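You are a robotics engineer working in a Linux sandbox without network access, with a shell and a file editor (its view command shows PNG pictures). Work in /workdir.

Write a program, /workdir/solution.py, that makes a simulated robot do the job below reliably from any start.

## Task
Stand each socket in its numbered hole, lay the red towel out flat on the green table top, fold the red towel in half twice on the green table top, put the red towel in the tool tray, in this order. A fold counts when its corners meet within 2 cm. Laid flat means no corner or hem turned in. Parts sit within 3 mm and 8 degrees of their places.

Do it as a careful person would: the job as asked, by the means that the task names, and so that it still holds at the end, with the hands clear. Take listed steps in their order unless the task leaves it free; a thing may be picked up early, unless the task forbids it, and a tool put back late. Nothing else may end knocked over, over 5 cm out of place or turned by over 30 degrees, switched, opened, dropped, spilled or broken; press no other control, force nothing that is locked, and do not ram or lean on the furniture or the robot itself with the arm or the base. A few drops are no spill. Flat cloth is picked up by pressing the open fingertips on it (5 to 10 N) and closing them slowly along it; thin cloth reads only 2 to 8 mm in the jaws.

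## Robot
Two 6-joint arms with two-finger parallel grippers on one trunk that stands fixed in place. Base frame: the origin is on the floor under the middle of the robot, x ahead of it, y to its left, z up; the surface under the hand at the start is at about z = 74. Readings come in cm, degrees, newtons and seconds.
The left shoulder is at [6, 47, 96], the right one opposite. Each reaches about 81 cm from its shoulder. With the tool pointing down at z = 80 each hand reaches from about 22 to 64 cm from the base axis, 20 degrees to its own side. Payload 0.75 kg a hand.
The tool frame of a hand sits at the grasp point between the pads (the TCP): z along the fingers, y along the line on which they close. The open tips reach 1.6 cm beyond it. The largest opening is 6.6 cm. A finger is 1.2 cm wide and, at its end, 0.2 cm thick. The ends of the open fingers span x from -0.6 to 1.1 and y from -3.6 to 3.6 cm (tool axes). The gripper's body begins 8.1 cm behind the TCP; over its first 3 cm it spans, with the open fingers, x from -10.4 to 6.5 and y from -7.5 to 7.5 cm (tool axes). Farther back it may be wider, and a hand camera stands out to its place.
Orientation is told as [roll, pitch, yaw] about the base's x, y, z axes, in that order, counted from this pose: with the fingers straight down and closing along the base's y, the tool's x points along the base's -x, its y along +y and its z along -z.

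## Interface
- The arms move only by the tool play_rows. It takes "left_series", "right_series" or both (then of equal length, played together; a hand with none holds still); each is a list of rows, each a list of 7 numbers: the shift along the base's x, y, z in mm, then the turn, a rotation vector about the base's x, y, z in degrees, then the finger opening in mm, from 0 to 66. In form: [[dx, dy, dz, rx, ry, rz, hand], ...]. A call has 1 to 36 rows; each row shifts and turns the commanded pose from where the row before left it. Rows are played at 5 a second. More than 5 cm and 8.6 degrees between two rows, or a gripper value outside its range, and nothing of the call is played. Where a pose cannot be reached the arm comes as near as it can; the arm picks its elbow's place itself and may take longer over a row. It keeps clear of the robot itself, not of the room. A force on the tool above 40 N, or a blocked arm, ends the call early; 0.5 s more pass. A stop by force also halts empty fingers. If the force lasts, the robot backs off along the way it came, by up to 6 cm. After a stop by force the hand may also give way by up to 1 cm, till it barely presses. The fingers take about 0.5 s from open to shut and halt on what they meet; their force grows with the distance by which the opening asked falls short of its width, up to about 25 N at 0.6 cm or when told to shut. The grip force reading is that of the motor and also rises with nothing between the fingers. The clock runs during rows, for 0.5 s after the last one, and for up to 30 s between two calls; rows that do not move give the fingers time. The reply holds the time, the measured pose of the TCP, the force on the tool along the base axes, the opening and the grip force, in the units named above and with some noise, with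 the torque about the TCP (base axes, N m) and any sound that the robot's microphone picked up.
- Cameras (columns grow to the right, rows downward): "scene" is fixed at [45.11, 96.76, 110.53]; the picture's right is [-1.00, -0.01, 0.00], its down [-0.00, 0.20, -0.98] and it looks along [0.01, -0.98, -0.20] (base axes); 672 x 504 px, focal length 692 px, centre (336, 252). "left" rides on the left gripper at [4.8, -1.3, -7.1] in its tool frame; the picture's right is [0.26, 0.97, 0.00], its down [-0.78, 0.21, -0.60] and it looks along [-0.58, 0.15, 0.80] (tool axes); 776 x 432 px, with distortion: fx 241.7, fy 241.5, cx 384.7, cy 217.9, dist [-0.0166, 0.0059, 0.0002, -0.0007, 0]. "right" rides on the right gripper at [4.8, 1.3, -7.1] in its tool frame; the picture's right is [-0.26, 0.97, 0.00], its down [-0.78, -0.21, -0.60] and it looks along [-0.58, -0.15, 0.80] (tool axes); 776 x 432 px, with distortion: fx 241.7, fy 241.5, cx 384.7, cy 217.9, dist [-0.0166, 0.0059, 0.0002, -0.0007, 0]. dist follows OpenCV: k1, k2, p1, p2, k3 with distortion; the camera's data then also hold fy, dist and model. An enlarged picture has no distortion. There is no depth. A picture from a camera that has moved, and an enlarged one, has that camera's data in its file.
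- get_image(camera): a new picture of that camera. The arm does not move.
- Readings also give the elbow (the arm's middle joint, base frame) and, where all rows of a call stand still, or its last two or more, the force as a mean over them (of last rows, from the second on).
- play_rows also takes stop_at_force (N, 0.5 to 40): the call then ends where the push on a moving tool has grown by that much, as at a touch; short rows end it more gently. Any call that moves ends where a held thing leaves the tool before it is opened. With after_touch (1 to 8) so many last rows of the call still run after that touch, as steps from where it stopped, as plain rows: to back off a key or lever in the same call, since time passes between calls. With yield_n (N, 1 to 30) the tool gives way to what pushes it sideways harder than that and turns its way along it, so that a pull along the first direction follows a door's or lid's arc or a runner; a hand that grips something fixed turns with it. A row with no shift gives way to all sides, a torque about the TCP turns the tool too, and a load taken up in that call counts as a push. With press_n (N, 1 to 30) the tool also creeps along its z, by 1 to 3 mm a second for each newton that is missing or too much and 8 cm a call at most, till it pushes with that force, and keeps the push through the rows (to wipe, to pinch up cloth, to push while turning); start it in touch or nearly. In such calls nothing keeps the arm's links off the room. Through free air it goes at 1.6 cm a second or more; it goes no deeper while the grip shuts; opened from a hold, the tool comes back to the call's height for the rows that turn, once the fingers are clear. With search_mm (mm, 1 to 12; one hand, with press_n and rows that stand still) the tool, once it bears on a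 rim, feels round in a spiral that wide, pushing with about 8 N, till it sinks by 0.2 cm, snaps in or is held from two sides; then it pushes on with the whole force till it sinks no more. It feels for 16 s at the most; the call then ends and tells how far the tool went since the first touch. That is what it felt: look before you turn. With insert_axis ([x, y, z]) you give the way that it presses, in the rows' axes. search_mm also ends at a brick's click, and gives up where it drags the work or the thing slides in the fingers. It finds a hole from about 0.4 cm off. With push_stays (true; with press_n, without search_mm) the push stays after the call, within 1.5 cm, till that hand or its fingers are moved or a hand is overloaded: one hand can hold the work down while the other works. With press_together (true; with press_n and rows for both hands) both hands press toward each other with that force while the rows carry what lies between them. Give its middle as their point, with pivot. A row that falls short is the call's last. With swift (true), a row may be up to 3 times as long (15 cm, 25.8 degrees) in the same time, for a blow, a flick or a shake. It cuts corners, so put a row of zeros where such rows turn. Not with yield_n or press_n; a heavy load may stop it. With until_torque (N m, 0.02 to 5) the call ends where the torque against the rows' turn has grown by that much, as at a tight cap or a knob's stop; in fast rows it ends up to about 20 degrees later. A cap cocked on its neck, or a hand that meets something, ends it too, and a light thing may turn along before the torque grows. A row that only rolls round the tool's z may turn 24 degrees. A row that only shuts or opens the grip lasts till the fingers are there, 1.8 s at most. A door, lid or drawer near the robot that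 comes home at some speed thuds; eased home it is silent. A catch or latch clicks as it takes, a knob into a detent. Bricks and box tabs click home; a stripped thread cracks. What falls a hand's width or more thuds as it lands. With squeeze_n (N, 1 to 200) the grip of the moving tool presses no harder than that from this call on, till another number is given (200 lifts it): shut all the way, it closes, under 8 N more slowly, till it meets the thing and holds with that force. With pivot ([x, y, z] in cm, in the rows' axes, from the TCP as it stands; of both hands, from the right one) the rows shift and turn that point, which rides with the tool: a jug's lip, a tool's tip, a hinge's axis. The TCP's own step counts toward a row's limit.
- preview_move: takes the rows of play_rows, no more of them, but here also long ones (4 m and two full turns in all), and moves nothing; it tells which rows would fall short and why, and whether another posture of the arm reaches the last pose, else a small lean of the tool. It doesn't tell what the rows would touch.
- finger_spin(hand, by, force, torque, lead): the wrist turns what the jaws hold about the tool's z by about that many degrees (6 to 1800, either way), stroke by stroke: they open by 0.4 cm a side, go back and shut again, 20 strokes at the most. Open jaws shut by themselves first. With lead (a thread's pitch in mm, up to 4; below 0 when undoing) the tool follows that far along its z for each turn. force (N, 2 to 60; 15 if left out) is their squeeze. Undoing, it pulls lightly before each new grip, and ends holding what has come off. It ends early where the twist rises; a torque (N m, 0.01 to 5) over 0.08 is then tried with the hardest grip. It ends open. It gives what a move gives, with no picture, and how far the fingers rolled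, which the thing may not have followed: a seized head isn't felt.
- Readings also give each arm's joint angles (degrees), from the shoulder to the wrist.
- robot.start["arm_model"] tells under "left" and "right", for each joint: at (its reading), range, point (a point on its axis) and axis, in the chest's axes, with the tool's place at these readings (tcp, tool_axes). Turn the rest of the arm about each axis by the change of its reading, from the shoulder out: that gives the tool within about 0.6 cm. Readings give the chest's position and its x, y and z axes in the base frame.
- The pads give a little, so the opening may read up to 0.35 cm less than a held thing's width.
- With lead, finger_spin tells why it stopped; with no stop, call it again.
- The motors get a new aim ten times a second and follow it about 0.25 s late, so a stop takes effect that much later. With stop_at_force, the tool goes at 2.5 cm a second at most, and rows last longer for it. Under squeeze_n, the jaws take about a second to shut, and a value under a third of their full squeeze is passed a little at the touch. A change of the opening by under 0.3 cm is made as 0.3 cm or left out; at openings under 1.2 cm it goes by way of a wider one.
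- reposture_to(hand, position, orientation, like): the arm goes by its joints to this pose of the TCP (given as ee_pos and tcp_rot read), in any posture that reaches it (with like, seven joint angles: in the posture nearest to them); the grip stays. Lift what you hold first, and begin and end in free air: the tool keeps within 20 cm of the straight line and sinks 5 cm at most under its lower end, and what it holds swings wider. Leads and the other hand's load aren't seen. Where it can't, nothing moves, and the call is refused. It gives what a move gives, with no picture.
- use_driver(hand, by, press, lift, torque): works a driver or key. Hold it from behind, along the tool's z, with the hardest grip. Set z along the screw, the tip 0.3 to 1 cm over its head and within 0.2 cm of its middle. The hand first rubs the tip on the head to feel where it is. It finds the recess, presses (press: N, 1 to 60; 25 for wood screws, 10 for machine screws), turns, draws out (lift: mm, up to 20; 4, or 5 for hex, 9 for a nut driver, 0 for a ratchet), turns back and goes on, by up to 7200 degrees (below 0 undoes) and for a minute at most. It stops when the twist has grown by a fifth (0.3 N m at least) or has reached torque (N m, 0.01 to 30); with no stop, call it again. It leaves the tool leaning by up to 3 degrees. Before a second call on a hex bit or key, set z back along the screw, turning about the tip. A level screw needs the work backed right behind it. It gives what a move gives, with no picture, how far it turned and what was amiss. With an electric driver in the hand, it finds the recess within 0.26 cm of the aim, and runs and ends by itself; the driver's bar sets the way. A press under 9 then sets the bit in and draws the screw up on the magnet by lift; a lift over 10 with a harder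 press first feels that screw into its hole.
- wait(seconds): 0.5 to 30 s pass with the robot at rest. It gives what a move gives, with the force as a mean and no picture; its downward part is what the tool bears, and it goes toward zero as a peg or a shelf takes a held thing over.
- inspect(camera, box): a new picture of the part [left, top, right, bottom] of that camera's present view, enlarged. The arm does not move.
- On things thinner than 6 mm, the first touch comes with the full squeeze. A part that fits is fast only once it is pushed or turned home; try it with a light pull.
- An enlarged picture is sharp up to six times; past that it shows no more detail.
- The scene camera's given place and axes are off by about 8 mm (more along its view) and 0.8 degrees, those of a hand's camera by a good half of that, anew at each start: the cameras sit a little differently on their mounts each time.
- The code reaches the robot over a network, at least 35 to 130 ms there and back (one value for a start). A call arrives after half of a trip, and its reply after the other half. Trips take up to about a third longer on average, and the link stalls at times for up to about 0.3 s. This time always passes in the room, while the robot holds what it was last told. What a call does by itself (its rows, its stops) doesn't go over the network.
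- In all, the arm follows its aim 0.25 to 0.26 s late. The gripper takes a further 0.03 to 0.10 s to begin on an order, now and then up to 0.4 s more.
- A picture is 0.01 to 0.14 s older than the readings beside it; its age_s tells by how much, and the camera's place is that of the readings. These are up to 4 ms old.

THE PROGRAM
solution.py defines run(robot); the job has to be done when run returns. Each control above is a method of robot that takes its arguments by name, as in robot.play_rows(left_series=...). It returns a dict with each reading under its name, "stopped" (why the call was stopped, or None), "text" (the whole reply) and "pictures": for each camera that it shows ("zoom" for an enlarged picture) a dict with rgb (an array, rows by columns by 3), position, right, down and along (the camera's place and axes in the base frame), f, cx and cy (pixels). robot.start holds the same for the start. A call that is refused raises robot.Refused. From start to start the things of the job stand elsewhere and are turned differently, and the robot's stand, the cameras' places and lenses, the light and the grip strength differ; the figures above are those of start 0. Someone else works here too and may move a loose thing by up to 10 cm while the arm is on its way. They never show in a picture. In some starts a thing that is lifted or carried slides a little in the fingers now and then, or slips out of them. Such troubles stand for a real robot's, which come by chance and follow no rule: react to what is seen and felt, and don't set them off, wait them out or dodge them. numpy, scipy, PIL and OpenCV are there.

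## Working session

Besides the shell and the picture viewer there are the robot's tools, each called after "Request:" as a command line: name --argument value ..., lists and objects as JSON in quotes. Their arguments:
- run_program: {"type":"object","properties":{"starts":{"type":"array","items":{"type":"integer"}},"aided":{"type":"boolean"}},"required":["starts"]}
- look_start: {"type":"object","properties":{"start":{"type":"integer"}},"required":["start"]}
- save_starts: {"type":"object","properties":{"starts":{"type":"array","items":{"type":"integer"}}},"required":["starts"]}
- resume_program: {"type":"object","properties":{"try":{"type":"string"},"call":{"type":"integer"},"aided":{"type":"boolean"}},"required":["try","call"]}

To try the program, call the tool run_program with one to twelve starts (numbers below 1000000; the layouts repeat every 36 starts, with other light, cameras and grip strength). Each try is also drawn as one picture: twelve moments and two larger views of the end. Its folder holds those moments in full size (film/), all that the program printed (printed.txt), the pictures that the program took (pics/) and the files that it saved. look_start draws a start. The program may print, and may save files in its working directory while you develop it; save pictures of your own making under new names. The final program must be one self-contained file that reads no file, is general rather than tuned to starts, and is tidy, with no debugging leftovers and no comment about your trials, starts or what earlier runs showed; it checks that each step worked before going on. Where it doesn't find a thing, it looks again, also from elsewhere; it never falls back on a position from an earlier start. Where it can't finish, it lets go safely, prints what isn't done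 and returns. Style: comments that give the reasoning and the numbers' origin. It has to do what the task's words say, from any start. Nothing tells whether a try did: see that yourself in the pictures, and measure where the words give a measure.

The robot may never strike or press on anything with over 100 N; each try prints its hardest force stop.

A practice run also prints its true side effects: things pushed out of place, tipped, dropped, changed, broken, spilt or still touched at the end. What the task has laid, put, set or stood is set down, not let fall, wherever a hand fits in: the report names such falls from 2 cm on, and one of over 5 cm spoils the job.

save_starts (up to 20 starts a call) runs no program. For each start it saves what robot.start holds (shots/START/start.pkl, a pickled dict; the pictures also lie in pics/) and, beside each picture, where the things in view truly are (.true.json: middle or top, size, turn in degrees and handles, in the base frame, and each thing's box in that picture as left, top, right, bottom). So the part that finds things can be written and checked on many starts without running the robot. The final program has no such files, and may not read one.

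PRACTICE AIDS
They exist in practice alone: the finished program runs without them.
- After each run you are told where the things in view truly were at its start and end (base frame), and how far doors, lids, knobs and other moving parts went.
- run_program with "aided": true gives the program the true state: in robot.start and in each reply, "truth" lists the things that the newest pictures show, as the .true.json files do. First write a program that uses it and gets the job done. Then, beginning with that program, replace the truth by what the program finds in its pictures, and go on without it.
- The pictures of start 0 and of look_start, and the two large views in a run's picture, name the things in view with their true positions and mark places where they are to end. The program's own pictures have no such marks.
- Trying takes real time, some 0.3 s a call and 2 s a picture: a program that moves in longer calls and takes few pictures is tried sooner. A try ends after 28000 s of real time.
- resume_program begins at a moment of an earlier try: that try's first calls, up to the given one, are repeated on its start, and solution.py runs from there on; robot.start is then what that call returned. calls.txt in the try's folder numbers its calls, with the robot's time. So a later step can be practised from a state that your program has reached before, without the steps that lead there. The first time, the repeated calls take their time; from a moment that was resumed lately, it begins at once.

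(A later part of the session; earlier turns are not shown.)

```bash
cd /workdir/dev && cat p2_vision.py
```

```text
from p1_core import *  # dev


# ---------------------------------------------------------------------------- finding the hard things

# The parts, measured in close pictures. Sockets and holes go from the 13 to the 27.
SOCKET_NAMES = (13, 17, 19, 22, 27)
SOCKET_WIDTHS = np.array([2.16, 2.42, 2.70, 3.08, 3.72])
SOCKET_HEIGHT, CHAMFER = 3.8, 0.1
BLOCK_SIZE, BLOCK_TOP, HOLE_DEPTH = np.array([24.0, 6.2]), TABLE + 2.6, 1.6
HOLES = np.array([[-9.78, 0.7], [-5.61, 0.7], [-1.15, 0.7], [3.61, 0.7], [8.86, 0.7]])
HOLE_WIDTHS = np.array([2.28, 2.55, 2.83, 3.19, 3.82])
TRAY_SIZE, TRAY_FLOOR, TRAY_RIM = np.array([28.5, 22.5]), TABLE + 0.4, TABLE + 2.2


# The part of the room that the hands can work in.
BENCH_LOW, BENCH_HIGH = (20, -70), (95, 45)


def placed(pose, points):
    """Points of a thing's own plan, put where the thing lies; its pose is (x, y, yaw)."""
    return pose[:2] + np.asarray(points, float) @ about_z(pose[2])[:2, :2].T


def own(pose, points):
    """The reverse of placed()."""
    return (np.asarray(points)[..., :2] - pose[:2]) @ about_z(pose[2])[:2, :2]


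def beyond(pose, size, points):
    """How far points lie outside a rectangle; below zero inside it."""
    return (np.abs(own(pose, points)) - size / 2).max(-1)


def ring(radius, count=32):
    """Points round a circle, counterclockwise."""
    return radius * direction(np.arange(count) * 2 * np.pi / count).T


def border(size, step=0.5):
    """Points round a rectangle, counterclockwise."""
    corners = np.array([[1, 1], [-1, 1], [-1, -1], [1, -1], [1, 1]]) * size / 2
    return np.concatenate([np.linspace(a, b, int(norm(b - a) / step), endpoint=False)
                           for a, b in zip(corners, corners[1:])])


def pieces(line, closed=True):
    """The short straight pieces of a line, each as its two ends."""
    return np.stack([line, np.roll(line, -1, 0)], 1)[:None if closed else -1]


def edge_profiles(view, image, outline, span):
    """Across each piece of an outline, from span pixels to its left to as many to its right: by
    how much the image falls (or, if it has colours, differs) within 2.5 pixels. Also gives the
    pieces' middles in the picture, their normals and the steps along these."""
    ends = view.pixels(outline)
    along = unit(ends[:, 1] - ends[:, 0])
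    middles, normals = ends.mean(1), np.stack([-along[:, 1], along[:, 0]], -1)
    steps = np.arange(-span - 1.25, span + 1.3, 0.25)
    line = middles[:, None] + steps[:, None] * normals[:, None]
    profile = cv2.remap(image, line.astype(np.float32), None, cv2.INTER_CUBIC, borderValue=[np.nan] * 3)
    fall = np.nan_to_num(profile[:, :-10] - profile[:, 10:])
    return fall if image.ndim == 2 else norm(fall), middles, normals, steps[5:-5]


def fit_outline(view, image, outline, start, spread, reach, least):
    """Lay a thing's outline(values) on the edges in a picture. Edges are sought within reach
    pixels, and count if the image falls by least there. spread tells how far each value may be
    expected from its start. Gives the values, and which pieces lie on an edge."""
    values, spread = np.array(start, float), np.array(spread, float)
    for span in (reach, max(reach / 2, 2), 2, 2):
        fall, middles, normals, steps = edge_profiles(view, image, outline(values), span)
        # The middle of the steepest stretch is steadier than its single steepest point.
        near = np.abs(steps - steps[fall.argmax(1), None]) <= 1.5
        share = near * np.maximum(fall - 0.7 * fall.max(1, keepdims=True), 0)
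        goal = (middles * normals).sum(1) + share @ steps / (share.sum(1) + 1e-9)
        seen = (fall.max(1) > least) & (np.abs(steps[fall.argmax(1)]) < span - 0.1)

        def misses(trial):
            return (view.pixels(outline(trial)).mean(1) * normals).sum(1) - goal

        for scale in (span / 2, span / 4 + 0.2, 0.6):
            miss = misses(values)
            slopes = np.array([(misses(values + step) - miss) / 1e-3 for step in np.diag(1e-3 * spread)])
            weight = seen / (1 + (miss / scale) ** 2)
            values = values - spread * np.linalg.solve((slopes * weight) @ slopes.T + np.eye(len(values)),
                                                       slopes @ (weight * miss) + (values - start) / spread)
    return values, seen & (np.abs(misses(values)) < 1.0)


# Points round one finger, from its inner face outward, with 3 mm to spare (tool axes).
FINGER = np.array([[-0.8, -0.25, 1.9], [1.0, -0.25, 1.9], [1.0, 0.7, 1.9], [-0.8, 0.7, 1.9], [2.2, 3.5, -2.5],
                   [-2.5, -0.3, -8.0], [2.0, -0.3, -8.0], [3.2, 5.0, -6.0], [-2.5, 5.0, -8.0]])


def unhidden(view):
    """The pixels of a view that its own fingers leave free."""
    place, axes = view.arm.forward(view.read + view.arm.errors[:6])
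    camera, camera_axes = view.pose()
    free = np.ones(view.rgb.shape[:2], np.uint8)
    for side in (-1, 1):
        points = place + ((FINGER + [0, view.opening / 2, 0]) * [1, side, 1]) @ axes.T
        # The fingers begin beside the lens; what lies there is drawn as if a cm in front of it.
        points += np.outer(np.maximum(1 - (points - camera) @ camera_axes[:, 2], 0), camera_axes[:, 2])
        cv2.fillConvexPoly(free, cv2.convexHull(view.pixels(points).astype(np.int32)), 0)
    return free > 0


def smooth_colours(view):
    return cv2.GaussianBlur((view.rgb * view.arm.balance / 255).astype(np.float32), (0, 0), 0.6)


def warmth(view):
    """Red less blue: high on wood and on the tray, about zero on the table, on steel and in holes."""
    colours = smooth_colours(view)
    return colours[..., 0] - colours[..., 2]


def wood_or_tray(view):
    """Wood (hue 29 to 36) and tray (39 to 50) are both far more saturated than the walls (0.3)."""
    hue, saturation, _ = view.colours()
    warm = warmth(view) * ((hue > 18) & (hue < 62) & (saturation > 0.42))
    # The holes are wood as well, but not half as bright as the top beside them.
    return (warm > 0.05) & (warm > 0.5 * cv2.dilate(cv2.blur(warm, (3, 3)), disc(14)))


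def best_match(plan, image, pattern, radius, yaws):
    """The pose at which pattern(own points) agrees best with a plan view, and that score."""
    count = int(radius / plan.cell)
    grid = plan.cell * np.stack(np.mgrid[-count:count + 1, -count:count + 1], -1)
    best = (-np.inf, None)
    for yaw in yaws:
        kernel = pattern(own(np.array([0, 0, yaw]), grid)).astype(np.float32)
        score = cv2.filter2D(image.astype(np.float32), -1, kernel, borderType=cv2.BORDER_CONSTANT)
        if score.max() > best[0]:
            best = score.max(), np.r_[plan.place(np.unravel_index(score.argmax(), score.shape)), yaw]
    return best[1], best[0]


def block_points(block, points):
    """Points of the block's top in space. Its pose goes on with the top's height and slopes as a
    picture shows them: they take up what the calibration has left of the camera's errors."""
    return at_height(placed(block, points), 0) + UP * (block[3] + points @ block[4:])[..., None]


def refine_block(view, block, empty, reach=0.8):
    """The block's pose from its edges, and how many cm of them agree with it: none, unless some
    of a rim does. The edges are the top's, the rims of the empty holes, and the feet of the near sides."""
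    camera, edge = view.pose()[0], pieces(border(BLOCK_SIZE))
    a, b = edge[:, 1] - edge[:, 0], own(block, camera) - edge[:, 0]
    feet = edge[a[:, 0] * b[:, 1] - a[:, 1] * b[:, 0] < 0]
    lines = np.concatenate([feet, edge] + [pieces(HOLES[i] + ring(HOLE_WIDTHS[i] / 2)[::-1]) for i in empty])
    below = (np.arange(len(lines)) < len(feet))[:, None, None] * (BLOCK_TOP - TABLE) * UP
    pixels = reach * view.focal[0] / norm(at_height(block[:2], BLOCK_TOP) - camera)
    block, good = fit_outline(view, warmth(view), lambda pose: block_points(pose, lines) - below,
                              np.r_[block[:4], 0, 0], (1, 1, 0.1, 0.1, 0.003, 0.003),
                              min(pixels, 14), 0.035)
    lengths = good * norm(lines[:, 1] - lines[:, 0])
    return block, lengths.sum() * (lengths[len(feet) + len(edge):].sum() > 1.2)


def find_block(views, empty, last=None):
    """The block: a strip of wood with a row of holes, with no wood or tray beside it.
    Its last known pose is one more guess to be checked against the pictures."""
    plan = Plan(BENCH_LOW, BENCH_HIGH, 0.3)
    wood = np.max([view.from_above(plan, BLOCK_TOP, wood_or_tray(view).astype(np.float32))
                   * view.sees(plan, BLOCK_TOP, 2.6) for view in views], axis=0)

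    def pattern(points):
        outside = beyond(np.zeros(3), BLOCK_SIZE, points)
        holes = [norm(points - hole) < width / 2 for hole, width in zip(HOLES, HOLE_WIDTHS)]
        top = (outside < 0) & ~np.any(holes, 0)
        bare = 0.5 * ((outside > 0) & (outside < 1.5)) + sum(holes[i] for i in empty)
        return top / top.sum() - 1.3 * bare / bare.sum()

    rough, _ = best_match(plan, wood, pattern, 14.5, np.arange(0, 360, 5) * DEG)
    # The strip may be matched end for end, or one hole along, if fingers hide an end: edges decide.
    guesses = [np.r_[placed(rough, [shift, 0]), rough[2] + half, BLOCK_TOP]
               for shift in (0, -4.6, 4.6) for half in (0, np.pi)] + ([] if last is None else [last])
    block, length = max((refine_block(view, guess, empty) for view in views for guess in guesses),
                        key=lambda fit: fit[1])
    note('find_block', block, length)  # dev
    return block if length > 34 + 5 * len(empty) else None


def socket_outline(foot, axis, width, camera, hidden):
    """What a camera sees of a socket's outline: the top rim, both flanks and the foot's near half,
    unless a hole hides so much of its height."""
    to_camera = camera - foot
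    near = unit(to_camera - (to_camera @ axis) * axis)
    across = np.cross(axis, near)
    flank = np.arccos(min(width / 2 / (to_camera @ near), 1))

    def points(angles, heights, radius=width / 2):
        angles, heights = np.broadcast_arrays(angles, heights)
        return (foot + radius * (np.outer(np.cos(angles), near) + np.outer(np.sin(angles), across))
                + np.outer(heights, axis))

    front, low = np.linspace(-flank, flank, 19), np.linspace(hidden + 0.2, 2.4, 11)
    lines = [points(np.linspace(0.8, 2 * np.pi - 0.8, 25), SOCKET_HEIGHT, width / 2 - CHAMFER),
             points(front / 2, SOCKET_HEIGHT, width / 2 - CHAMFER)[::2], points(front, SOCKET_HEIGHT - CHAMFER)[::2],
             points(flank, low), points(-flank, low)] + ([] if hidden else [points(front, CHAMFER)])
    return np.concatenate([pieces(line, closed=False) for line in lines])


def refine_socket(view, foot, axis, width, spread, hidden=0):
    """A socket near the fingers, from a guess: its foot, its axis and the share of its outline
    that was found. spread: how far it may be off along x, y and z, and turned in the jaws."""
    camera, image = view.pose()[0], smooth_colours(view)
    jaws = view.arm.forward(view.read + view.arm.errors[:6])[1][:, 1]

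    def moved(values):
        turned = turn(jaws * values[3]) @ axis
        return foot + values[:3] + 0.8 * SOCKET_HEIGHT * (axis - turned), turned

    def outline(values):
        return socket_outline(*moved(values), width, camera, hidden)

    def score(values):
        # The root keeps a few strong edges of other things from outweighing the whole outline.
        return np.sqrt(edge_profiles(view, image, outline(values), 0)[0]).mean() - 0.002 * ((values / spread) ** 2).sum()

    values, trials = np.zeros(4), np.random.default_rng(0).normal(size=(250, 4))
    for scale in (1.0, 0.4, 0.15):
        values = max([values, *(values + scale * trials * spread)], key=score)
    values, good = fit_outline(view, image, outline, values, spread, 2, 0.04)
    return *moved(values), good.mean()


def find_tray(views):
    """The tray's pose: the one large yellow patch."""
    plan = Plan(BENCH_LOW, BENCH_HIGH, 0.3)
    votes = 0
    for view in views:
        hue, saturation, value = view.colours()
        yellow = (hue > 36) & (hue < 62) & (saturation > 0.55) & (value > 0.08)
        votes += view.from_above(plan, TRAY_RIM, np.float32(yellow) - view.green()) * view.sees(plan, TRAY_RIM, 2.0)

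    def pattern(points):
        outside = beyond(np.zeros(3), TRAY_SIZE, points)
        return ((outside < 0) * 2.0 - (outside < 2)) / (outside < 0).sum()

    tray, score = best_match(plan, np.clip(votes, -1, 1), pattern, 21, np.arange(0, 180, 3) * DEG)
    note('find_tray', tray, score)  # dev
    return tray if score > 0.5 else None


def find_wall(views):
    """The y at which the green top ends on the right, where a wall stands."""
    plan = Plan((30, -80), (80, -30), 0.25)
    green = np.max([view.from_above(plan, TABLE, np.uint8(view.green() & (view.colours()[1] > 0.22)))
                    * view.sees(plan, TABLE, 2.0) for view in views], axis=0)
    green = cv2.morphologyEx(green, cv2.MORPH_OPEN, disc(3))
    # Things hide the edge in places, but never show green beyond it.
    return plan.place([0, np.percentile(green.argmax(1)[green.any(1)], 15)])[1]


def find_front(views):
    """The x at which the green top begins, in front of the robot."""
    plan = Plan((15, -25), (45, 25), 0.25)
    green = np.max([view.from_above(plan, TABLE, np.uint8(view.green() & (view.colours()[1] > 0.22) & unhidden(view)))
                    * view.sees(plan, TABLE, 2.0) for view in views], axis=0)
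    green = cv2.morphologyEx(green, cv2.MORPH_OPEN, disc(3))
    return plan.place([np.percentile(green.argmax(0)[green.any(0)], 8), 0])[0]


def find_red(views, plan):
    """The points of a plan that the red towel covers or hides."""
    return plan.points[np.any([view.from_above(plan, TABLE + 1, np.uint8(view.red())) * view.sees(plan, TABLE, 2.0)
                               for view in views], axis=0)]


def socket_tops(view, top):
    """Tops of standing sockets at this height, as (x, y, width). Their sides mirror what they stand
    on, but their tops mirror the ceiling: each is a colourless disc with colour all round."""
    camera = view.pose()[0]
    plan = Plan.around(camera, min(1.8 * (camera[2] - top), 35), 0.08)
    red, green, blue = np.moveaxis(smooth_colours(view), -1, 0)
    colour = np.maximum(red - blue, 2.2 * (green - red))        # 0.6 of the brightness on the table, 0.8 on the tray
    # The second term in the divisor keeps the noise of black pixels from counting as colour.
    tint = colour / (view.colours()[2] + 0.25 * cv2.dilate(cv2.blur(colour, (5, 5)), disc(20)) + 0.01)
    plain = cv2.morphologyEx(view.from_above(plan, top, np.uint8(tint < 0.38)), cv2.MORPH_OPEN, disc(1))
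    count, labels, stats, _ = cv2.connectedComponentsWithStats(plain)
    found = []
    for label in range(1, count):
        if not 1.2 < stats[label, cv2.CC_STAT_AREA] * plan.cell ** 2 < 15:
            continue
        hull = cv2.convexHull(np.argwhere(labels == label))
        centre, radius = cv2.minEnclosingCircle(hull)
        if cv2.contourArea(hull) < 0.6 * np.pi * radius ** 2:
            continue
        guess = np.r_[plan.place(centre), 2 * np.sqrt(cv2.contourArea(hull) / np.pi) * plan.cell]
        circle, good = fit_outline(view, -tint, lambda c: at_height(pieces(c[:2] + ring(c[2] / 2)), top),
                                   guess, (0.5, 0.5, 0.5), 4, 0.15)
        if good.mean() > 0.6 and 1.6 < circle[2] < 4.2:
            found.append(circle)
    return found


def find_sockets(views, allowed):
    """The sockets that stand where allowed(place) says that they may, as (x, y, width)."""
    groups = []
    for view in views:
        for circle in socket_tops(view, TRAY_FLOOR + SOCKET_HEIGHT):
            if allowed(circle[:2]):
                group = next((group for group in groups if norm(group[0][:2] - circle[:2]) < 1.2), None)
                groups.append([circle]) if group is None else group.append(circle)
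    return [np.median(group, axis=0) for group in groups]


def find_lying(views, width, allowed):
    """The place of a socket on its side: an oblong that is grey or black, as its upper half mirrors
    ceiling and arm. Table and tray keep their colours even in shadow."""
    plan, level, seen, plain = Plan(BENCH_LOW, (85, -5), 0.2), TRAY_FLOOR + width / 2, 0.2, 0
    for view in views:
        red, green, blue = np.moveaxis(cv2.GaussianBlur(smooth_colours(view), (0, 0), 1.2), -1, 0)
        cloth = cv2.dilate(cv2.morphologyEx(np.uint8(view.red()), cv2.MORPH_CLOSE, disc(15)), disc(4))
        grey = (red > 0.88 * green) & (red - blue < 0.55 * red + 0.025) & (cloth == 0)
        free = view.from_above(plan, level, np.uint8(unhidden(view))) * view.sees(plan, level, 1.3)
        seen, plain = seen + free, plain + free * view.from_above(plan, level, np.uint8(grey))
    plain = plain / seen * allowed(plan.points)

    def pattern(points):
        outside = beyond(np.zeros(3), np.array([SOCKET_HEIGHT, 0.7 * width]), points)
        inside, around = outside < 0, (outside > 0.3) & (outside < 1.3)
        return inside / inside.sum() - around / around.sum()

    lying, score = best_match(plan, plain, pattern, 4, np.arange(0, 180, 6) * DEG)
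    note('find_lying', lying, score)  # dev
    return lying[:2] if score > 0.55 else None


def lying_yaw(view, centre, width):
    """The direction of a lying socket's axis: what it mirrors is drawn out in streaks along it."""
    plan = Plan.around(centre, 2, 0.05)
    light = cv2.GaussianBlur(np.log(view.from_above(plan, centre[2] + width / 3).sum(2) + 15.0), (0, 0), 3)
    slope = (np.gradient(light, axis=0) + 1j * np.gradient(light, axis=1))[norm(plan.points - centre[:2]) < 0.45 * width]
    return np.angle(np.sum(slope ** 2 / (np.abs(slope) + 1e-6))) / 2 + np.pi / 2


def shows_hexagon(view, top, width):
    """Whether the hole in a socket's upper end is the hexagon; the other end has a round one. The
    hexagon's corners make the brightness round the hole rise and fall six times, by 8% or more."""
    circles = top[:2] + np.linspace(0.25, 0.44, 12)[:, None, None] * width * ring(1.0, 48)
    pixels = view.pixels(at_height(circles, top[2])).astype(np.float32)
    light = np.log(cv2.remap(view.rgb.sum(2).astype(np.float32), pixels, None, cv2.INTER_LINEAR) + 20)
    note('waves', np.abs(np.fft.rfft(light.mean(0)))[:10] / 24)  # dev
    return abs(np.fft.rfft(light.mean(0))[6]) / 24 > 0.055
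```

```bash
cd /workdir/dev && sed -n 1,330p p3_sockets.py
```

```text
from p2_vision import *  # dev


# ---------------------------------------------------------------------------- the first look round

def looking(arm, place, tilt=0, roll=0):
    """A pose that leans out from the shoulder by tilt and is rolled about the fingers (degrees).
    The camera looks 36 degrees ahead of the fingers, so at a tilt of -25 it sees almost straight down."""
    place = np.array(place, float)
    return place, hand_axes(arm.radial(place), tilt * DEG) @ about_z(roll * DEG)


def survey(rig):
    """Look over the table with both hands and calibrate them; gives the right hand's views.
    The poses differ in reach, tilt and roll, so that the error of every joint shows."""
    tour = [(((38, 14, 95), -20, 0), ((45, -46, 95), -25, 0)),
            (((50, 18, 90), 15, 50), ((38, -44, 93), -15, -30)),
            (((42, 22, 88), -15, -50), ((55, -47, 95), -20, 0)),
            (((55, 22, 87), 20, 0), ((66, -44, 90), 20, 25)),
            (((46, 20, 90), 0, 0), ((52, -24, 90), 15, -55)),
            (((34, 30, 96), -10, 0), ((42, -2, 88), 5, 40))]
    calibration = Calibration(rig)
    for shift in ((0, 0, 0), (-2, 3, 3)):
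        views = []
        for stops in tour:
            rig.move({arm: [looking(arm, np.add(place, shift), *turns)] for arm, (place, *turns) in zip(rig.arms, stops)}, rest=2)
            views += [rig.look(arm) for arm in rig.arms]
        for view in views:
            calibration.add(view)
        # A sound fit leaves half a pixel, and links every view to a few others.
        miss = calibration.solve()
        note('calibration', miss, len(calibration.links), *[a.errors for a in rig.arms])  # dev
        keep('errors', [a.errors for a in rig.arms])  # dev
        if miss < 1.5 and len(calibration.links) >= 12:
            rig.wall, rig.front = find_wall(views[1::2]), find_front(views)
            note('wall', rig.wall, rig.front)  # dev
            return views[1::2]
    raise Trouble("the pictures of the table do not fit together")


def look_from(rig, stops):
    """The right hand's views from these places, each with a tilt and a roll; the jaws stay as they are."""
    views = []
    for place, tilt, roll in stops:
        place = at_height(np.maximum(place[:2], [30, rig.wall + 13]), place[2])
        rig.travel(rig.right, looking(rig.right, place, tilt, roll), rest=2)
        views.append(rig.look(rig.right))
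    return views


def tray_views(rig, tray):
    """Three views of where the tray was last seen, or else of the table's right end."""
    middle = np.array([42, rig.wall + 17]) if tray is None else tray[:2]
    rig.jaws({rig.right: [FULL_OPEN]})
    return look_from(rig, [(at_height(middle + shift, 93), tilt, roll)
                           for shift, tilt, roll in (((6, 2), -25, 0), ((-2, 4), -15, -25), ((9, -3), -20, 20))])


# ---------------------------------------------------------------------------- the sockets

TILTS = np.array([15, 20, 25, 30, 35, 40]) * DEG     # beyond 40 the camera comes down on the sockets
HEADINGS = np.arange(-90, 91, 10) * DEG
# The fingers cross a socket's axis 0.6 below its top and end 0.8 beyond it. That leaves them
# half a cm over the block when the socket is home.
GRIP_HEIGHT = SOCKET_HEIGHT - 0.6
CARRY_HEIGHT = 81.2         # of a carried socket's foot: the arm may sag by 1.8, and sockets reach to 78.8
EASY_REACH = 66.5           # from the shoulder; with a tilt of 35 degrees this leaves 4 cm in hand
# Where to aim in turn, outward and sideways from a hole's middle. Chamfer and play catch a socket
# within 0.15, and a picture tells distance worse than direction.
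HOLE_AIMS = [(0, 0), (-0.13, 0), (0.13, 0), (0, 0.12), (0, -0.12), (-0.26, 0), (0.26, 0), (0, 0)]
TURN_OVER = np.array([-32, 44]) * DEG       # the tilts at which bracket and camera still clear the tray's rim


def gripping(foot, axes):
    return foot + GRIP_HEIGHT * UP - (TIP - 0.8) * axes[:, 2], axes


def astride(centre, heading, tilt):
    """The pose with the fingertips either side of a socket's centre, and 0.6 beyond it."""
    axes = hand_axes(heading, tilt)
    return centre - (TIP - 0.6) * axes[:, 2], axes


def hooking(place, axes, depth=1.2):
    """The pose with the shut fingertips this deep in a hole, through the middle of its mouth."""
    return at_height(place, BLOCK_TOP) + (depth / -axes[2, 2] - TIP) * axes[:, 2], axes


class Sockets:
    """Stands the sockets in the block, with the right hand. Holes that are out of reach or too
    near the wall are brought nearer: the fingertips, shut in an empty hole, slide the block, and
    slide it back before the last holes are filled."""

    def __init__(self, rig, views):
        self.rig, self.arm = rig, rig.right
        self.empty = list(range(5))
        self.towel = find_red(views, Plan(BENCH_LOW, BENCH_HIGH, 1.0))
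        self.tray, self.standing = None, {}
        self.block = find_block(views[2:5], self.empty)
        self.read_tray(views[:3])
        self.home = None            # where the block is to end
        self.grip = None            # the held socket's foot and axis, in the tool's axes
        self.stood_up = {}          # sockets that had fallen over, with the heading at which they were turned

    # ------------------------------------------------------------ looking

    def in_tray(self, places):
        return self.tray is not None and beyond(self.tray, TRAY_SIZE, places) < 0

    def floor(self, place):
        return TRAY_FLOOR if self.in_tray(place) else TABLE

    def open_ground(self, places):
        """Where a socket may have got to: the tray and the table, but not what the block hides."""
        return ((beyond(self.block, BLOCK_SIZE, places) > 0.7) & (places[..., 0] > self.rig.front + 2.5)
                & (places[..., 1] > self.rig.wall + 1.5))

    def read_tray(self, views, strays=False):
        """Tell the standing sockets apart by their widths; the jaws check this later."""
        tray = find_tray(views)
        self.tray = self.tray if tray is None else tray
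        found = find_sockets(views, lambda place: self.in_tray(place) or (
            strays and self.open_ground(place) and beyond(self.block, BLOCK_SIZE, place) > 2))
        cost = np.array([[(circle[2] + 0.12 - SOCKET_WIDTHS[i]) ** 2 for circle in found] for i in self.empty])
        self.standing = {self.empty[row]: at_height(found[column], self.floor(found[column]))
                         for row, column in zip(*optimize.linear_sum_assignment(cost))}
        note('tray', self.tray, 'standing', self.standing, 'found', *found)  # dev

    def look_at_block(self):
        """Find the block anew: from just short of where it should be, then from farther off. If
        someone has moved it, its home has moved with it."""
        middle = np.array([68, -45]) if self.block is None else self.block[:2]
        out = middle - self.arm.shoulder[:2]
        near = self.arm.shoulder[:2] + unit(out) * min(norm(out) - 7, 61)
        views = []
        if self.grip is None:
            self.rig.jaws({self.arm: [FULL_OPEN]})
        for stops in ([(at_height(near, 90), 15, 0)],
                      [(at_height(near + [-5, 7], 93), 0, -20), (at_height(near + [-5, -7], 93), 0, 20)],
                      [((52, -22, 93), 0, -30), ((50, -48, 96), -15, 0)]):
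            views += look_from(self.rig, stops)
            block = find_block(views, self.empty, self.block)
            if block is not None:
                self.block = block
                return
        raise Trouble("the socket block was not found")

    def follow_block(self):
        """Find a block that is not where it was left. Someone has moved it, and so its home."""
        before = self.block
        self.look_at_block()
        if norm(self.block[:2] - before[:2]) > 2:
            self.home = self.home + self.block[:2] - before[:2]

    # ------------------------------------------------------------ what the arm can reach

    def headings(self, foot, tilt):
        """The headings at which a socket standing here can be held and lifted, the best first."""
        def ease(heading):
            axes = hand_axes(heading, tilt)
            return self.rig.fits(self.arm, gripping(foot, axes), gripping(at_height(foot, CARRY_HEIGHT), axes))

        eases = {heading: ease(heading) for heading in HEADINGS}
        return sorted((heading for heading in HEADINGS if eases[heading] > 0),
                      key=lambda heading: 0.05 * abs(heading - self.arm.radial(foot)) - min(eases[heading], 8 * DEG))

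    def seat(self, index, shift=0):
        return at_height(placed(self.block, HOLES[index]) + shift, BLOCK_TOP - HOLE_DEPTH)

    def reaches(self, index, shift=0, tilts=TILTS[:-1]):
        return any(self.headings(self.seat(index, shift), tilt) for tilt in tilts[::-1])

    def choose_grip(self, foot, seat):
        """Axes for picking up and for setting down. They share their tilt, so the socket arrives
        upright; the least tilt that will do gives the camera the best view of the hole."""
        for tilt in TILTS:
            for there, here in itertools.product(self.headings(seat, tilt)[:3], self.headings(foot, tilt)):
                start, goal = (gripping(at_height(place, CARRY_HEIGHT), hand_axes(heading, tilt))
                               for place, heading in ((foot, here), (seat, there)))
                if min(self.arm.margin(pose) for pose in self.rig.way(start, goal, 0)) > 0:
                    return start[1], goal[1]
        return None

    # ------------------------------------------------------------ sliding the block

    def clearance(self, shift):
        """The gaps that the shifted block leaves to wall and tray, and the area of towel in its way."""
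        block = self.block + np.r_[shift, np.zeros(4)]
        edge = placed(block, border(BLOCK_SIZE, 2.0))
        return (edge[:, 1].min() - self.rig.wall, beyond(self.tray, TRAY_SIZE, edge).min(),
                (beyond(block, BLOCK_SIZE, self.towel) < 0).sum())

    def fetching_shift(self, holes):
        """The shift that brings these holes within easy reach. The block stays off the wall. Only
        where it must, it pushes the towel aside, or nudges the tray by up to 3 of the 5 cm allowed."""
        least, best = min(1.0, self.clearance(np.zeros(2))[0] - 0.05), (np.inf, None)
        for step in ring(1.0, 24):
            for shift in np.arange(17)[:, None] * step:
                gap, tray_gap, cloth = self.clearance(shift)
                if gap < least or tray_gap < -3:
                    break
                places = placed(self.block, HOLES[holes]) + shift
                far = norm(places - self.arm.shoulder[:2]).max() - EASY_REACH
                cost = (max(far, 0) + 2 * max(far - 3, 0) + max(self.rig.wall + 8 - places[:, 1].min(), 0)
                        + 1.5 * max(1.5 - tray_gap, 0) + 0.6 * np.sqrt(cloth) + 0.1 * norm(shift))
                best = min(best, (cost, shift), key=lambda choice: choice[0])
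        return best[1]

    def hook_path(self, index, shift):
        """Places and axes for sliding the block by a hole, each with the least tilt that reaches.
        The fingertips cross half the hole before they draw the block along."""
        way = shift + (HOLE_WIDTHS[index] / 2 - 0.7) * unit(shift)
        places = placed(self.block, HOLES[index]) + np.linspace(0, 1, 2 + int(norm(shift) / 5))[:, None] * way
        for swing in np.array([0, -20, -40]) * DEG:
            heading = self.arm.radial(places[0]) + swing
            axes = [next((hand_axes(heading, tilt) for tilt in np.r_[TILTS, 45 * DEG] if self.rig.fits(
                self.arm, *[hooking(place, hand_axes(heading, tilt), depth) for depth in (1.2, -3.5)]) > 0), None)
                for place in places]
            if all(each is not None for each in axes):
                return places, axes
        return None

    def slide_block(self, shift):
        """Slide the block, and look where it has got to. It turns least if the hole lies on the line
        of the slide, and ahead of the centre of its weight."""
        rig, arm = self.rig, self.arm
        # The widest socket weighs about as much as the block.
        weights = np.array([(width / SOCKET_WIDTHS[-1]) ** 2 * (i not in self.empty) for i, width in enumerate(SOCKET_WIDTHS)])
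        centre = placed(self.block, weights @ HOLES / (1 + weights.sum()))

        def lever(index):
            along, across = own(np.r_[centre, bearing(shift)], placed(self.block, HOLES[index]))
            return abs(across) - 0.3 * along

        for index in sorted(self.empty, key=lever):
            path = self.hook_path(index, shift)
            if path is not None:
                break
        else:
            return False
        places, axes = path
        note('slide', index, shift, 'from', self.block, 'tilts', [int(np.arccos(-a[2, 2]) / DEG + .5) for a in axes])  # dev
        rig.travel(arm, hooking(places[0], axes[0], -3.5), opening=0.0, rest=1)
        seen, length = refine_block(rig.look(arm), self.block, self.empty)
        note('slide look', seen, length)  # dev
        if length < 15:
            self.follow_block()
            return True
        places = places + placed(seen, HOLES[index]) - places[0]
        rig.go(arm, hooking(places[0], axes[0], -1.0), speed=6)
        rig.go(arm, hooking(places[0], axes[0]), speed=3)
        note('hooked', arm.tip(), hooking(places[0], axes[0])[0] - arm.pose()[0])  # dev
        if arm.tip()[2] < seen[3] - 0.5:
            for place, turned in zip(places[1:], axes[1:]):
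                rig.go(arm, hooking(place, turned), speed=5)
                note('slid', arm.tip(), hooking(place, turned)[0] - arm.pose()[0], arm.force)  # dev
            self.block = seen + np.r_[shift, np.zeros(4)]
        self.withdraw(5)
        self.look_at_block()
        note('slid to', self.block)  # dev
        return True

    def slide_home(self):
        """Slide the block back to within 1.5 cm, or as far as its empty holes stay within reach."""
        way = self.home - self.block[:2]
        for shift in np.arange(norm(way) - 1.5, 1, -0.4)[:, None] * unit(way):
            if all(self.reaches(index, shift) for index in self.empty) and self.slide_block(shift):
                return True
        return False

    def withdraw(self, distance):
        place, axes = self.arm.pose()
        self.rig.go(self.arm, (place + distance * unit(UP - axes[:, 2]), axes), speed=8)

    # ------------------------------------------------------------ one socket

    def holding(self, index):
        """The pads give, so the jaws read a mm less than the socket's width."""
        return abs(self.arm.opening + 0.1 - SOCKET_WIDTHS[index]) < 0.3

    def held(self):
        place, axes = self.arm.pose()
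        return place + axes @ self.grip[0], axes @ self.grip[1]

    def note_grip(self, foot, axis):
        place, axes = self.arm.pose()
        self.grip = axes.T @ (foot - place), axes.T @ axis

    def close_on(self, index, foot, axis):
        """Shut the jaws on a socket and measure how it sits in them."""
        self.rig.jaws({self.arm: [0.0, 0.0]})
        place, axes = self.arm.pose()
        # Shutting has drawn the socket to the middle between the jaws.
        foot = foot - axes[:, 1] * ((foot + GRIP_HEIGHT * axis - place) @ axes[:, 1])
        foot, axis, share = refine_socket(self.rig.look(self.arm), foot, axis, SOCKET_WIDTHS[index],
                                          np.array([0.12, 0.12, 0.04, 0.008]))
        self.note_grip(foot, axis)
        note('in hand', self.arm.opening, *self.grip, share)  # dev

    def let_go(self, index):
        self.rig.jaws({self.arm: [SOCKET_WIDTHS[index] + 1.4] * 2})
        self.grip = None

    def pick(self, index, axes):
        """Grip a socket and lift it; True if it is in the hand then."""
        rig, arm, width = self.rig, self.arm, SOCKET_WIDTHS[index]
        foot = self.standing.pop(index)
        rig.travel(arm, gripping(foot + 4.5 * UP, axes), opening=width + 2.6, rest=1)
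        view = rig.look(arm)
        tops = [top for top in socket_tops(view, foot[2] + SOCKET_HEIGHT) if norm(top[:2] - foot[:2]) < 1.5]
        note('pick', index, foot, 'seen', *tops)  # dev
        if not tops:
            return False
        foot = at_height(tops[0], foot[2])
        if index in self.stood_up and not shows_hexagon(view, foot + SOCKET_HEIGHT * UP, width):
            self.turn_over(index, foot, self.stood_up.pop(index), (False, True))
            return False
        rig.go(arm, gripping(foot + 1.5 * UP, axes), speed=8)
        rig.go(arm, gripping(foot, axes), speed=4)
        rig.settle({arm: gripping(foot, axes)}, within=0.3, tries=2)
        foot, _, share = refine_socket(rig.look(arm), foot, UP, width, np.array([0.25, 0.25, 0.08, 1e-3]))
        note('at socket', arm.pose()[0] - gripping(foot, axes)[0], share)  # dev
        self.close_on(index, foot, UP)
        gripped = int(np.abs(SOCKET_WIDTHS - 0.1 - arm.opening).argmin())
        if gripped != index or not self.holding(index):
            if self.holding(gripped) and gripped in self.standing:
                self.standing[index], self.standing[gripped] = self.standing[gripped], foot
            self.let_go(max(index, gripped))
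            return False
        place, turned = arm.pose()
```

```bash
cd /workdir/dev && sed -n 330,600p p3_sockets.py
```

```text
        place, turned = arm.pose()
        rig.go(arm, (place + (CARRY_HEIGHT - foot[2]) * UP, turned), speed=10)
        return self.holding(index)

    def check_grip(self, view, index):
        """Measure the socket in the hand again; widely, if the picture shows that it has slid.
        A true fit finds over half of the outline. False if there is none, or the socket sits askew."""
        same, slid = (refine_socket(view, *self.held(), SOCKET_WIDTHS[index], np.array(spread))
                      for spread in ([0.05, 0.05, 0.05, 0.008], [0.3, 0.3, 0.4, 0.1]))
        note('check grip', same[0] - self.held()[0], same[2], slid[0] - self.held()[0], slid[1], slid[2])  # dev
        foot, axis, share = slid if slid[2] > same[2] + 0.08 else same
        self.note_grip(foot, axis)
        return share > 0.45

    def from_hole(self, index):
        return self.held()[0] - block_points(self.block, HOLES[index])

    def over_hole(self, index, axes, height):
        """The pose near axes that holds the socket upright, its foot this high over its hole."""
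        axes = turn(np.cross(axes @ self.grip[1], UP)) @ axes
        return block_points(self.block, HOLES[index]) + height * UP - axes @ self.grip[0], axes

    def steer(self, index, offset, **options):
        """Take the socket's foot to this offset from the mouth of its hole."""
        axes = self.over_hole(index, self.arm.pose()[1], 0)[1]
        target = block_points(self.block, HOLES[index]) + offset
        self.rig.go(self.arm, self.arm.steered(self.grip[0], target, axes), speed=3, **options)
        note('steer', offset, self.from_hole(index), self.arm.force)  # dev

    def enter(self, index, aim):
        """Line the socket up just over its hole and dip it in; True if it has entered.
        The dip is the shoulder's alone: it is on its way down already, so no dead band shows, and
        a socket that lands on the rim stays there, pressed with a few newtons."""
        arm = self.arm
        out = unit(at_height(self.held()[0] - arm.shoulder, 0))
        lean = (arm.shoulder[2] - BLOCK_TOP) / norm(self.held()[0][:2] - arm.shoulder[:2])

        def on_arc(height):
            return (aim[0] + lean * height) * out + aim[1] * np.cross(UP, out) + height * UP

        for height in (0.9, 0.5, 0.4, 0.35, 0.3):
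            now = self.from_hole(index)
            if now[2] > max(height, 0.5) + 0.15 or norm(now - on_arc(now[2])) > 0.05:
                self.steer(index, on_arc(min(height, now[2] - 0.05)))
        self.rig.go(arm, arm.dipped(arm.pose(), self.from_hole(index)[2] + 0.85), speed=2, rest=1)
        note('dip', aim, self.from_hole(index), arm.force)  # dev
        return self.from_hole(index)[2] < -0.35

    def push_home(self, index):
        """Lower an entered socket until it sinks no more, let go and look; True if it is seated."""
        for _ in range(3):
            before = self.from_hole(index)
            self.steer(index, np.r_[before[:2], -HOLE_DEPTH - 0.4], rest=1)
            if not 0.3 - HOLE_DEPTH < self.from_hole(index)[2] < before[2] - 0.1:
                break
        # A socket that jams half way mostly drops home once the jaws no longer bend it sideways.
        if self.from_hole(index)[2] > -0.6:
            return False
        foot, axis = self.held()
        self.let_go(index)
        view = self.rig.look(self.arm)
        seat = at_height(foot, self.block[3] - HOLE_DEPTH)
        down, up = (refine_socket(view, *guess, SOCKET_WIDTHS[index], np.array([0.1, 0.1, 0.1, 0.02]), hidden=HOLE_DEPTH)
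                    for guess in ((seat, UP), (foot, axis)))
        foot, axis, share = up if up[2] > down[2] + 0.1 else down
        note('seated', down[0] - seat, down[2], up[0] - seat, up[1], up[2])  # dev
        if foot[2] < seat[2] + 0.4 and share > 0.42:
            return True
        self.close_on(index, foot, axis)
        return False

    def insert(self, index, axes):
        """Bring the held socket over its hole and lower it in; True once it is seated.
        Socket and hole are measured in the same picture, so the arm's own errors drop out."""
        rig, arm = self.rig, self.arm
        height, level = CARRY_HEIGHT - BLOCK_TOP, self.block[3]
        rig.travel(arm, self.over_hole(index, axes, height), height=0)
        for aim in HOLE_AIMS:
            if not self.holding(index):
                return False
            if self.from_hole(index)[2] > 3:
                rig.go(arm, self.over_hole(index, axes, 2.4), speed=8, rest=1)
            view = rig.look(arm)
            if not self.check_grip(view, index):
                return False
            block, length = refine_block(view, np.r_[self.block[:3], level], self.empty)
            note('over hole', block, length)  # dev
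            if length < 15:
                self.follow_block()
                if not self.reaches(index, tilts=TILTS):
                    return False
                rig.travel(arm, self.over_hole(index, axes, height), height=0)
                continue
            self.block = block
            note('foot', self.from_hole(index))  # dev
            if norm(self.from_hole(index)[:2]) > 0.7:
                rig.go(arm, self.over_hole(index, axes, 1.8), speed=5)
                note('again', self.from_hole(index))  # dev
            if self.enter(index, aim) and self.push_home(index):
                return True
            place, turned = arm.pose()
            rig.go(arm, (place + (2.2 - self.from_hole(index)[2]) * UP, turned), speed=4, rest=1)
        return False

    def place(self, index):
        grips = self.choose_grip(self.standing[index], self.seat(index))
        note('PLACE', index, grips and [int(np.arccos(-a[2, 2]) / DEG + .5) for a in grips], grips and [int(bearing(a[:, 2]) / DEG) for a in grips], 'R', norm(self.seat(index)[:2] - self.arm.shoulder[:2]))  # dev
        if grips is None:
            raise Trouble("no grip takes the %d socket to its hole" % SOCKET_NAMES[index])
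        foot = self.standing[index]
        try:
            if self.pick(index, grips[0]) and self.insert(index, grips[1]):
                self.empty.remove(index)
        finally:
            if index in self.empty: note('NOT PLACED', index, self.arm.opening, TRUTH.get(['thirteen', 'seventeen', 'nineteen', 'twenty-two', 'twenty-seven'][index] + ' millimetre socket'))  # dev
            if self.grip is not None and self.holding(index):
                self.put_back(index, foot, grips[0])
            self.grip = None
            self.withdraw(4.5)

    def put_back(self, index, foot, axes):
        """Stand the held socket where it was taken from."""
        axes = turn(np.cross(axes @ self.grip[1], UP)) @ axes
        place = foot - axes @ self.grip[0]
        self.rig.travel(self.arm, (place + 2.5 * UP, axes), height=place[2] + CARRY_HEIGHT - foot[2])
        self.rig.go(self.arm, (place - 0.2 * UP, axes), speed=3, rest=1)
        self.standing[index] = at_height(self.held()[0], foot[2])
        self.let_go(index)

    # ------------------------------------------------------------ a socket that has fallen over

    def room(self, points):
        """How far points of the hand stay from the wall, and from sockets and block unless above them."""
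        low = points[points[:, 2] < TRAY_FLOOR + SOCKET_HEIGHT + 1.5]
        return min(points[:, 1].min() - self.rig.wall, beyond(self.block, BLOCK_SIZE, low).min(initial=9),
                   *[norm(low[:, :2] - foot[:2]).min(initial=9) - SOCKET_WIDTHS[i] / 2 for i, foot in self.standing.items()])

    def can_turn_over(self, place, heading):
        """Whether there is room to turn a socket over here, off the rim and the towel."""
        poses = (astride(at_height(place, self.floor(place) + height), heading, tilt)
                 for height in (1.3, 4) for tilt in np.linspace(*TURN_OVER, 4))
        return (place[0] > self.rig.front + 5 and abs(beyond(self.tray, TRAY_SIZE, place)) > 3.5
                and norm(self.towel - place[:2]).min(initial=9) > 4
                and all(self.rig.fits(self.arm, pose) > 0 and self.room(hand_points(pose, 5.0)) > 2 for pose in poses))

    def quarter_turn(self, index, place, heading, lying):
        """Turn a socket over by most of a quarter turn; the end that points toward heading goes up.
        It is set down 14 degrees short, on an edge, and rocks on by itself, which moves it by 0.4."""
        rig, arm, width = self.rig, self.arm, SOCKET_WIDTHS[index]
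        before, after = np.array([width, SOCKET_HEIGHT])[::1 if lying else -1] / 2
        short = np.pi / 2 - np.ptp(TURN_OVER)
        start = at_height(place, self.floor(place) + before + 0.2)
        end = at_height(place[:2] + 0.4 * direction(heading), self.floor(place) + after * np.cos(short) + before * np.sin(short) - 0.1)
        rig.go(arm, astride(start + 1.5 * UP, heading, TURN_OVER[0]), speed=8, opening=width + 1.6)
        rig.go(arm, astride(start, heading, TURN_OVER[0]), speed=4)
        rig.settle({arm: astride(start, heading, TURN_OVER[0])}, within=0.25, tries=2)
        rig.jaws({arm: [0.0, 0.0]})
        note('quarter', arm.opening, arm.pose()[0] - astride(start, heading, TURN_OVER[0])[0])  # dev
        if self.holding(index):
            rig.go(arm, *[astride(end + 1.5 * UP, heading, tilt) for tilt in np.linspace(*TURN_OVER, 4)], speed=6)
            rig.go(arm, astride(end, heading, TURN_OVER[1]), speed=3, rest=1)
        self.let_go(index)
        rig.go(arm, *[astride(end + 2.5 * UP, heading, tilt) for tilt in np.linspace(*TURN_OVER, 4)[::-1]], speed=6)

    def turn_over(self, index, place, heading, lyings):
        """Turn a socket by quarter turns; lyings tells for each whether it begins on its side."""
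        self.rig.travel(self.arm, astride(at_height(place, TABLE + 7), heading, TURN_OVER[0]))
        for lying in lyings:
            self.quarter_turn(index, place, heading, lying)
        self.withdraw(4.5)

    def shift_lying(self, index, place, yaw):
        """Lay a lying socket where there is room to turn it over. The jaws take it by its flanks or
        by its ends, whichever keeps the fingers farther from the rim and from other things."""
        rig, arm, width = self.rig, self.arm, SOCKET_WIDTHS[index]
        spots = [(self.tray[:2] + radius * way, arm.radial(place) + swing * DEG)
                 for radius in (3, 6, 9, 16, 19, 23, 28) for swing in (0, -30, 30, -60, 60, -90, 90) for way in ring(1.0, 16)]
        spot = next((spot for spot in spots if self.can_turn_over(*spot)), None)
        centre, choices = at_height(place, self.floor(place) + width / 2 + 0.2), []
        for quarter, tilt in itertools.product(range(4), np.array([0, 15, -15, 30]) * DEG):
            pose, span = astride(centre, yaw + quarter * np.pi / 2, tilt), (width, SOCKET_HEIGHT)[quarter % 2] + 1.2
            points = hand_points(pose, span)
            if spot and rig.fits(arm, pose) > 0:
                rim = np.abs(beyond(self.tray, TRAY_SIZE - 0.3, points[:2])).min()
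                choices.append((min(self.room(points), rim, 1.0) - abs(tilt), quarter * np.pi / 2, tilt, span))
        if not choices:
            raise Trouble("the %d socket has fallen where it cannot be stood up" % SOCKET_NAMES[index])
        _, swing, tilt, span = max(choices)
        # The socket is the same end for end, so the hand takes the nearer of two headings.
        heading = arm.radial(spot[0]) + wrap(2 * (spot[1] + swing - arm.radial(spot[0]))) / 2
        goal = at_height(spot[0], self.floor(spot[0]) + width / 2)
        note('SHIFT', place, yaw, swing, tilt, spot)  # dev
        rig.travel(arm, astride(centre + 2 * UP, yaw + swing, tilt), opening=span)
        rig.go(arm, astride(centre, yaw + swing, tilt), speed=3, rest=1)
        rig.jaws({arm: [0.0, 0.0]})
        if arm.opening > 1.5 and rig.travel(arm, astride(goal + 2 * UP, heading, tilt), height=83, speed=10):
            rig.go(arm, astride(goal, heading, tilt), speed=3, rest=1)
        rig.jaws({arm: [span, span]})
        self.withdraw(4.5)

    def search(self, index, widely):
        """Look for a socket that is not where it was. If it lies on its side, set about standing it up."""
        rig, width = self.rig, SOCKET_WIDTHS[index]
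        views = tray_views(rig, self.tray)
        if widely:
            views += look_from(rig, [((60, -52, 92), 0, 0), ((56, -30, 92), -10, 0), ((40, -22, 93), -20, 0)])
            self.towel = find_red(views, Plan(BENCH_LOW, BENCH_HIGH, 1.0))
        self.read_tray(views, strays=True)
        if index in self.standing or self.tray is None:
            return None
        lying = find_lying(views, width, lambda places: np.all(
            [self.open_ground(places)] + [norm(places - foot[:2]) > SOCKET_WIDTHS[i] / 2 + 0.7 for i, foot in self.standing.items()], 0))
        if lying is None:
            return None
        out = norm(lying[:2] - self.arm.shoulder[:2])
        view, = look_from(rig, [(at_height(self.arm.shoulder[:2] + min(out, 58) * direction(self.arm.radial(lying)), 85),
                                 np.interp(out, [45, 62], [-25, 10]), 0)])
        centre = at_height(lying, self.floor(lying) + width / 2)
        yaw = lying_yaw(view, centre, width)
        note('LYING', lying, yaw, TRUTH.get(['thirteen', 'seventeen', 'nineteen', 'twenty-two', 'twenty-seven'][index] + ' millimetre socket'))  # dev
        for heading in (yaw, yaw + np.pi):
            if self.can_turn_over(centre, heading):
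                self.stood_up[index] = heading
                return self.turn_over(index, centre, heading, (True,))
        return self.shift_lying(index, centre, yaw)

    def run(self):
        if self.block is None:
            self.look_at_block()
        self.home = self.block[:2]
        slides, looks, fetched = 0, 0, False
        for _ in range(36):
            if not self.empty:
                return
            # Farthest first, so that no socket stands between the camera and the next hole.
            order = sorted(self.empty, key=lambda i: -norm(self.seat(i)[:2] - self.arm.shoulder[:2]))
            # The last hole stays empty for sliding the block back.
            awkward = [i for i in order if not self.reaches(i, self.home - self.block[:2])][:len(order) - 1]
            wanted = awkward or order
            # Once the block has been slid, the steepest tilt is better than sliding it to and fro.
            tilts = TILTS if slides else TILTS[:-1]
            if slides < 8 and not awkward and not fetched and norm(self.home - self.block[:2]) > 3 and self.slide_home():
                slides += 1
            elif slides < 8 and not self.reaches(wanted[0], tilts=tilts) and self.fetch(wanted):
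                slides, fetched = slides + 1, True
            elif wanted[0] in self.standing:
                self.place(wanted[0])
                fetched = False
            elif looks < 12:
                self.search(wanted[0], widely=looks > 0)
                looks += 1
            else:
                raise Trouble("the %d socket was not found" % SOCKET_NAMES[wanted[0]])
        raise Trouble("the %d socket does not go in" % SOCKET_NAMES[self.empty[0]])

    def fetch(self, holes):
        shift = self.fetching_shift(holes)
        return norm(shift) > 0.5 and self.slide_block(shift)
```

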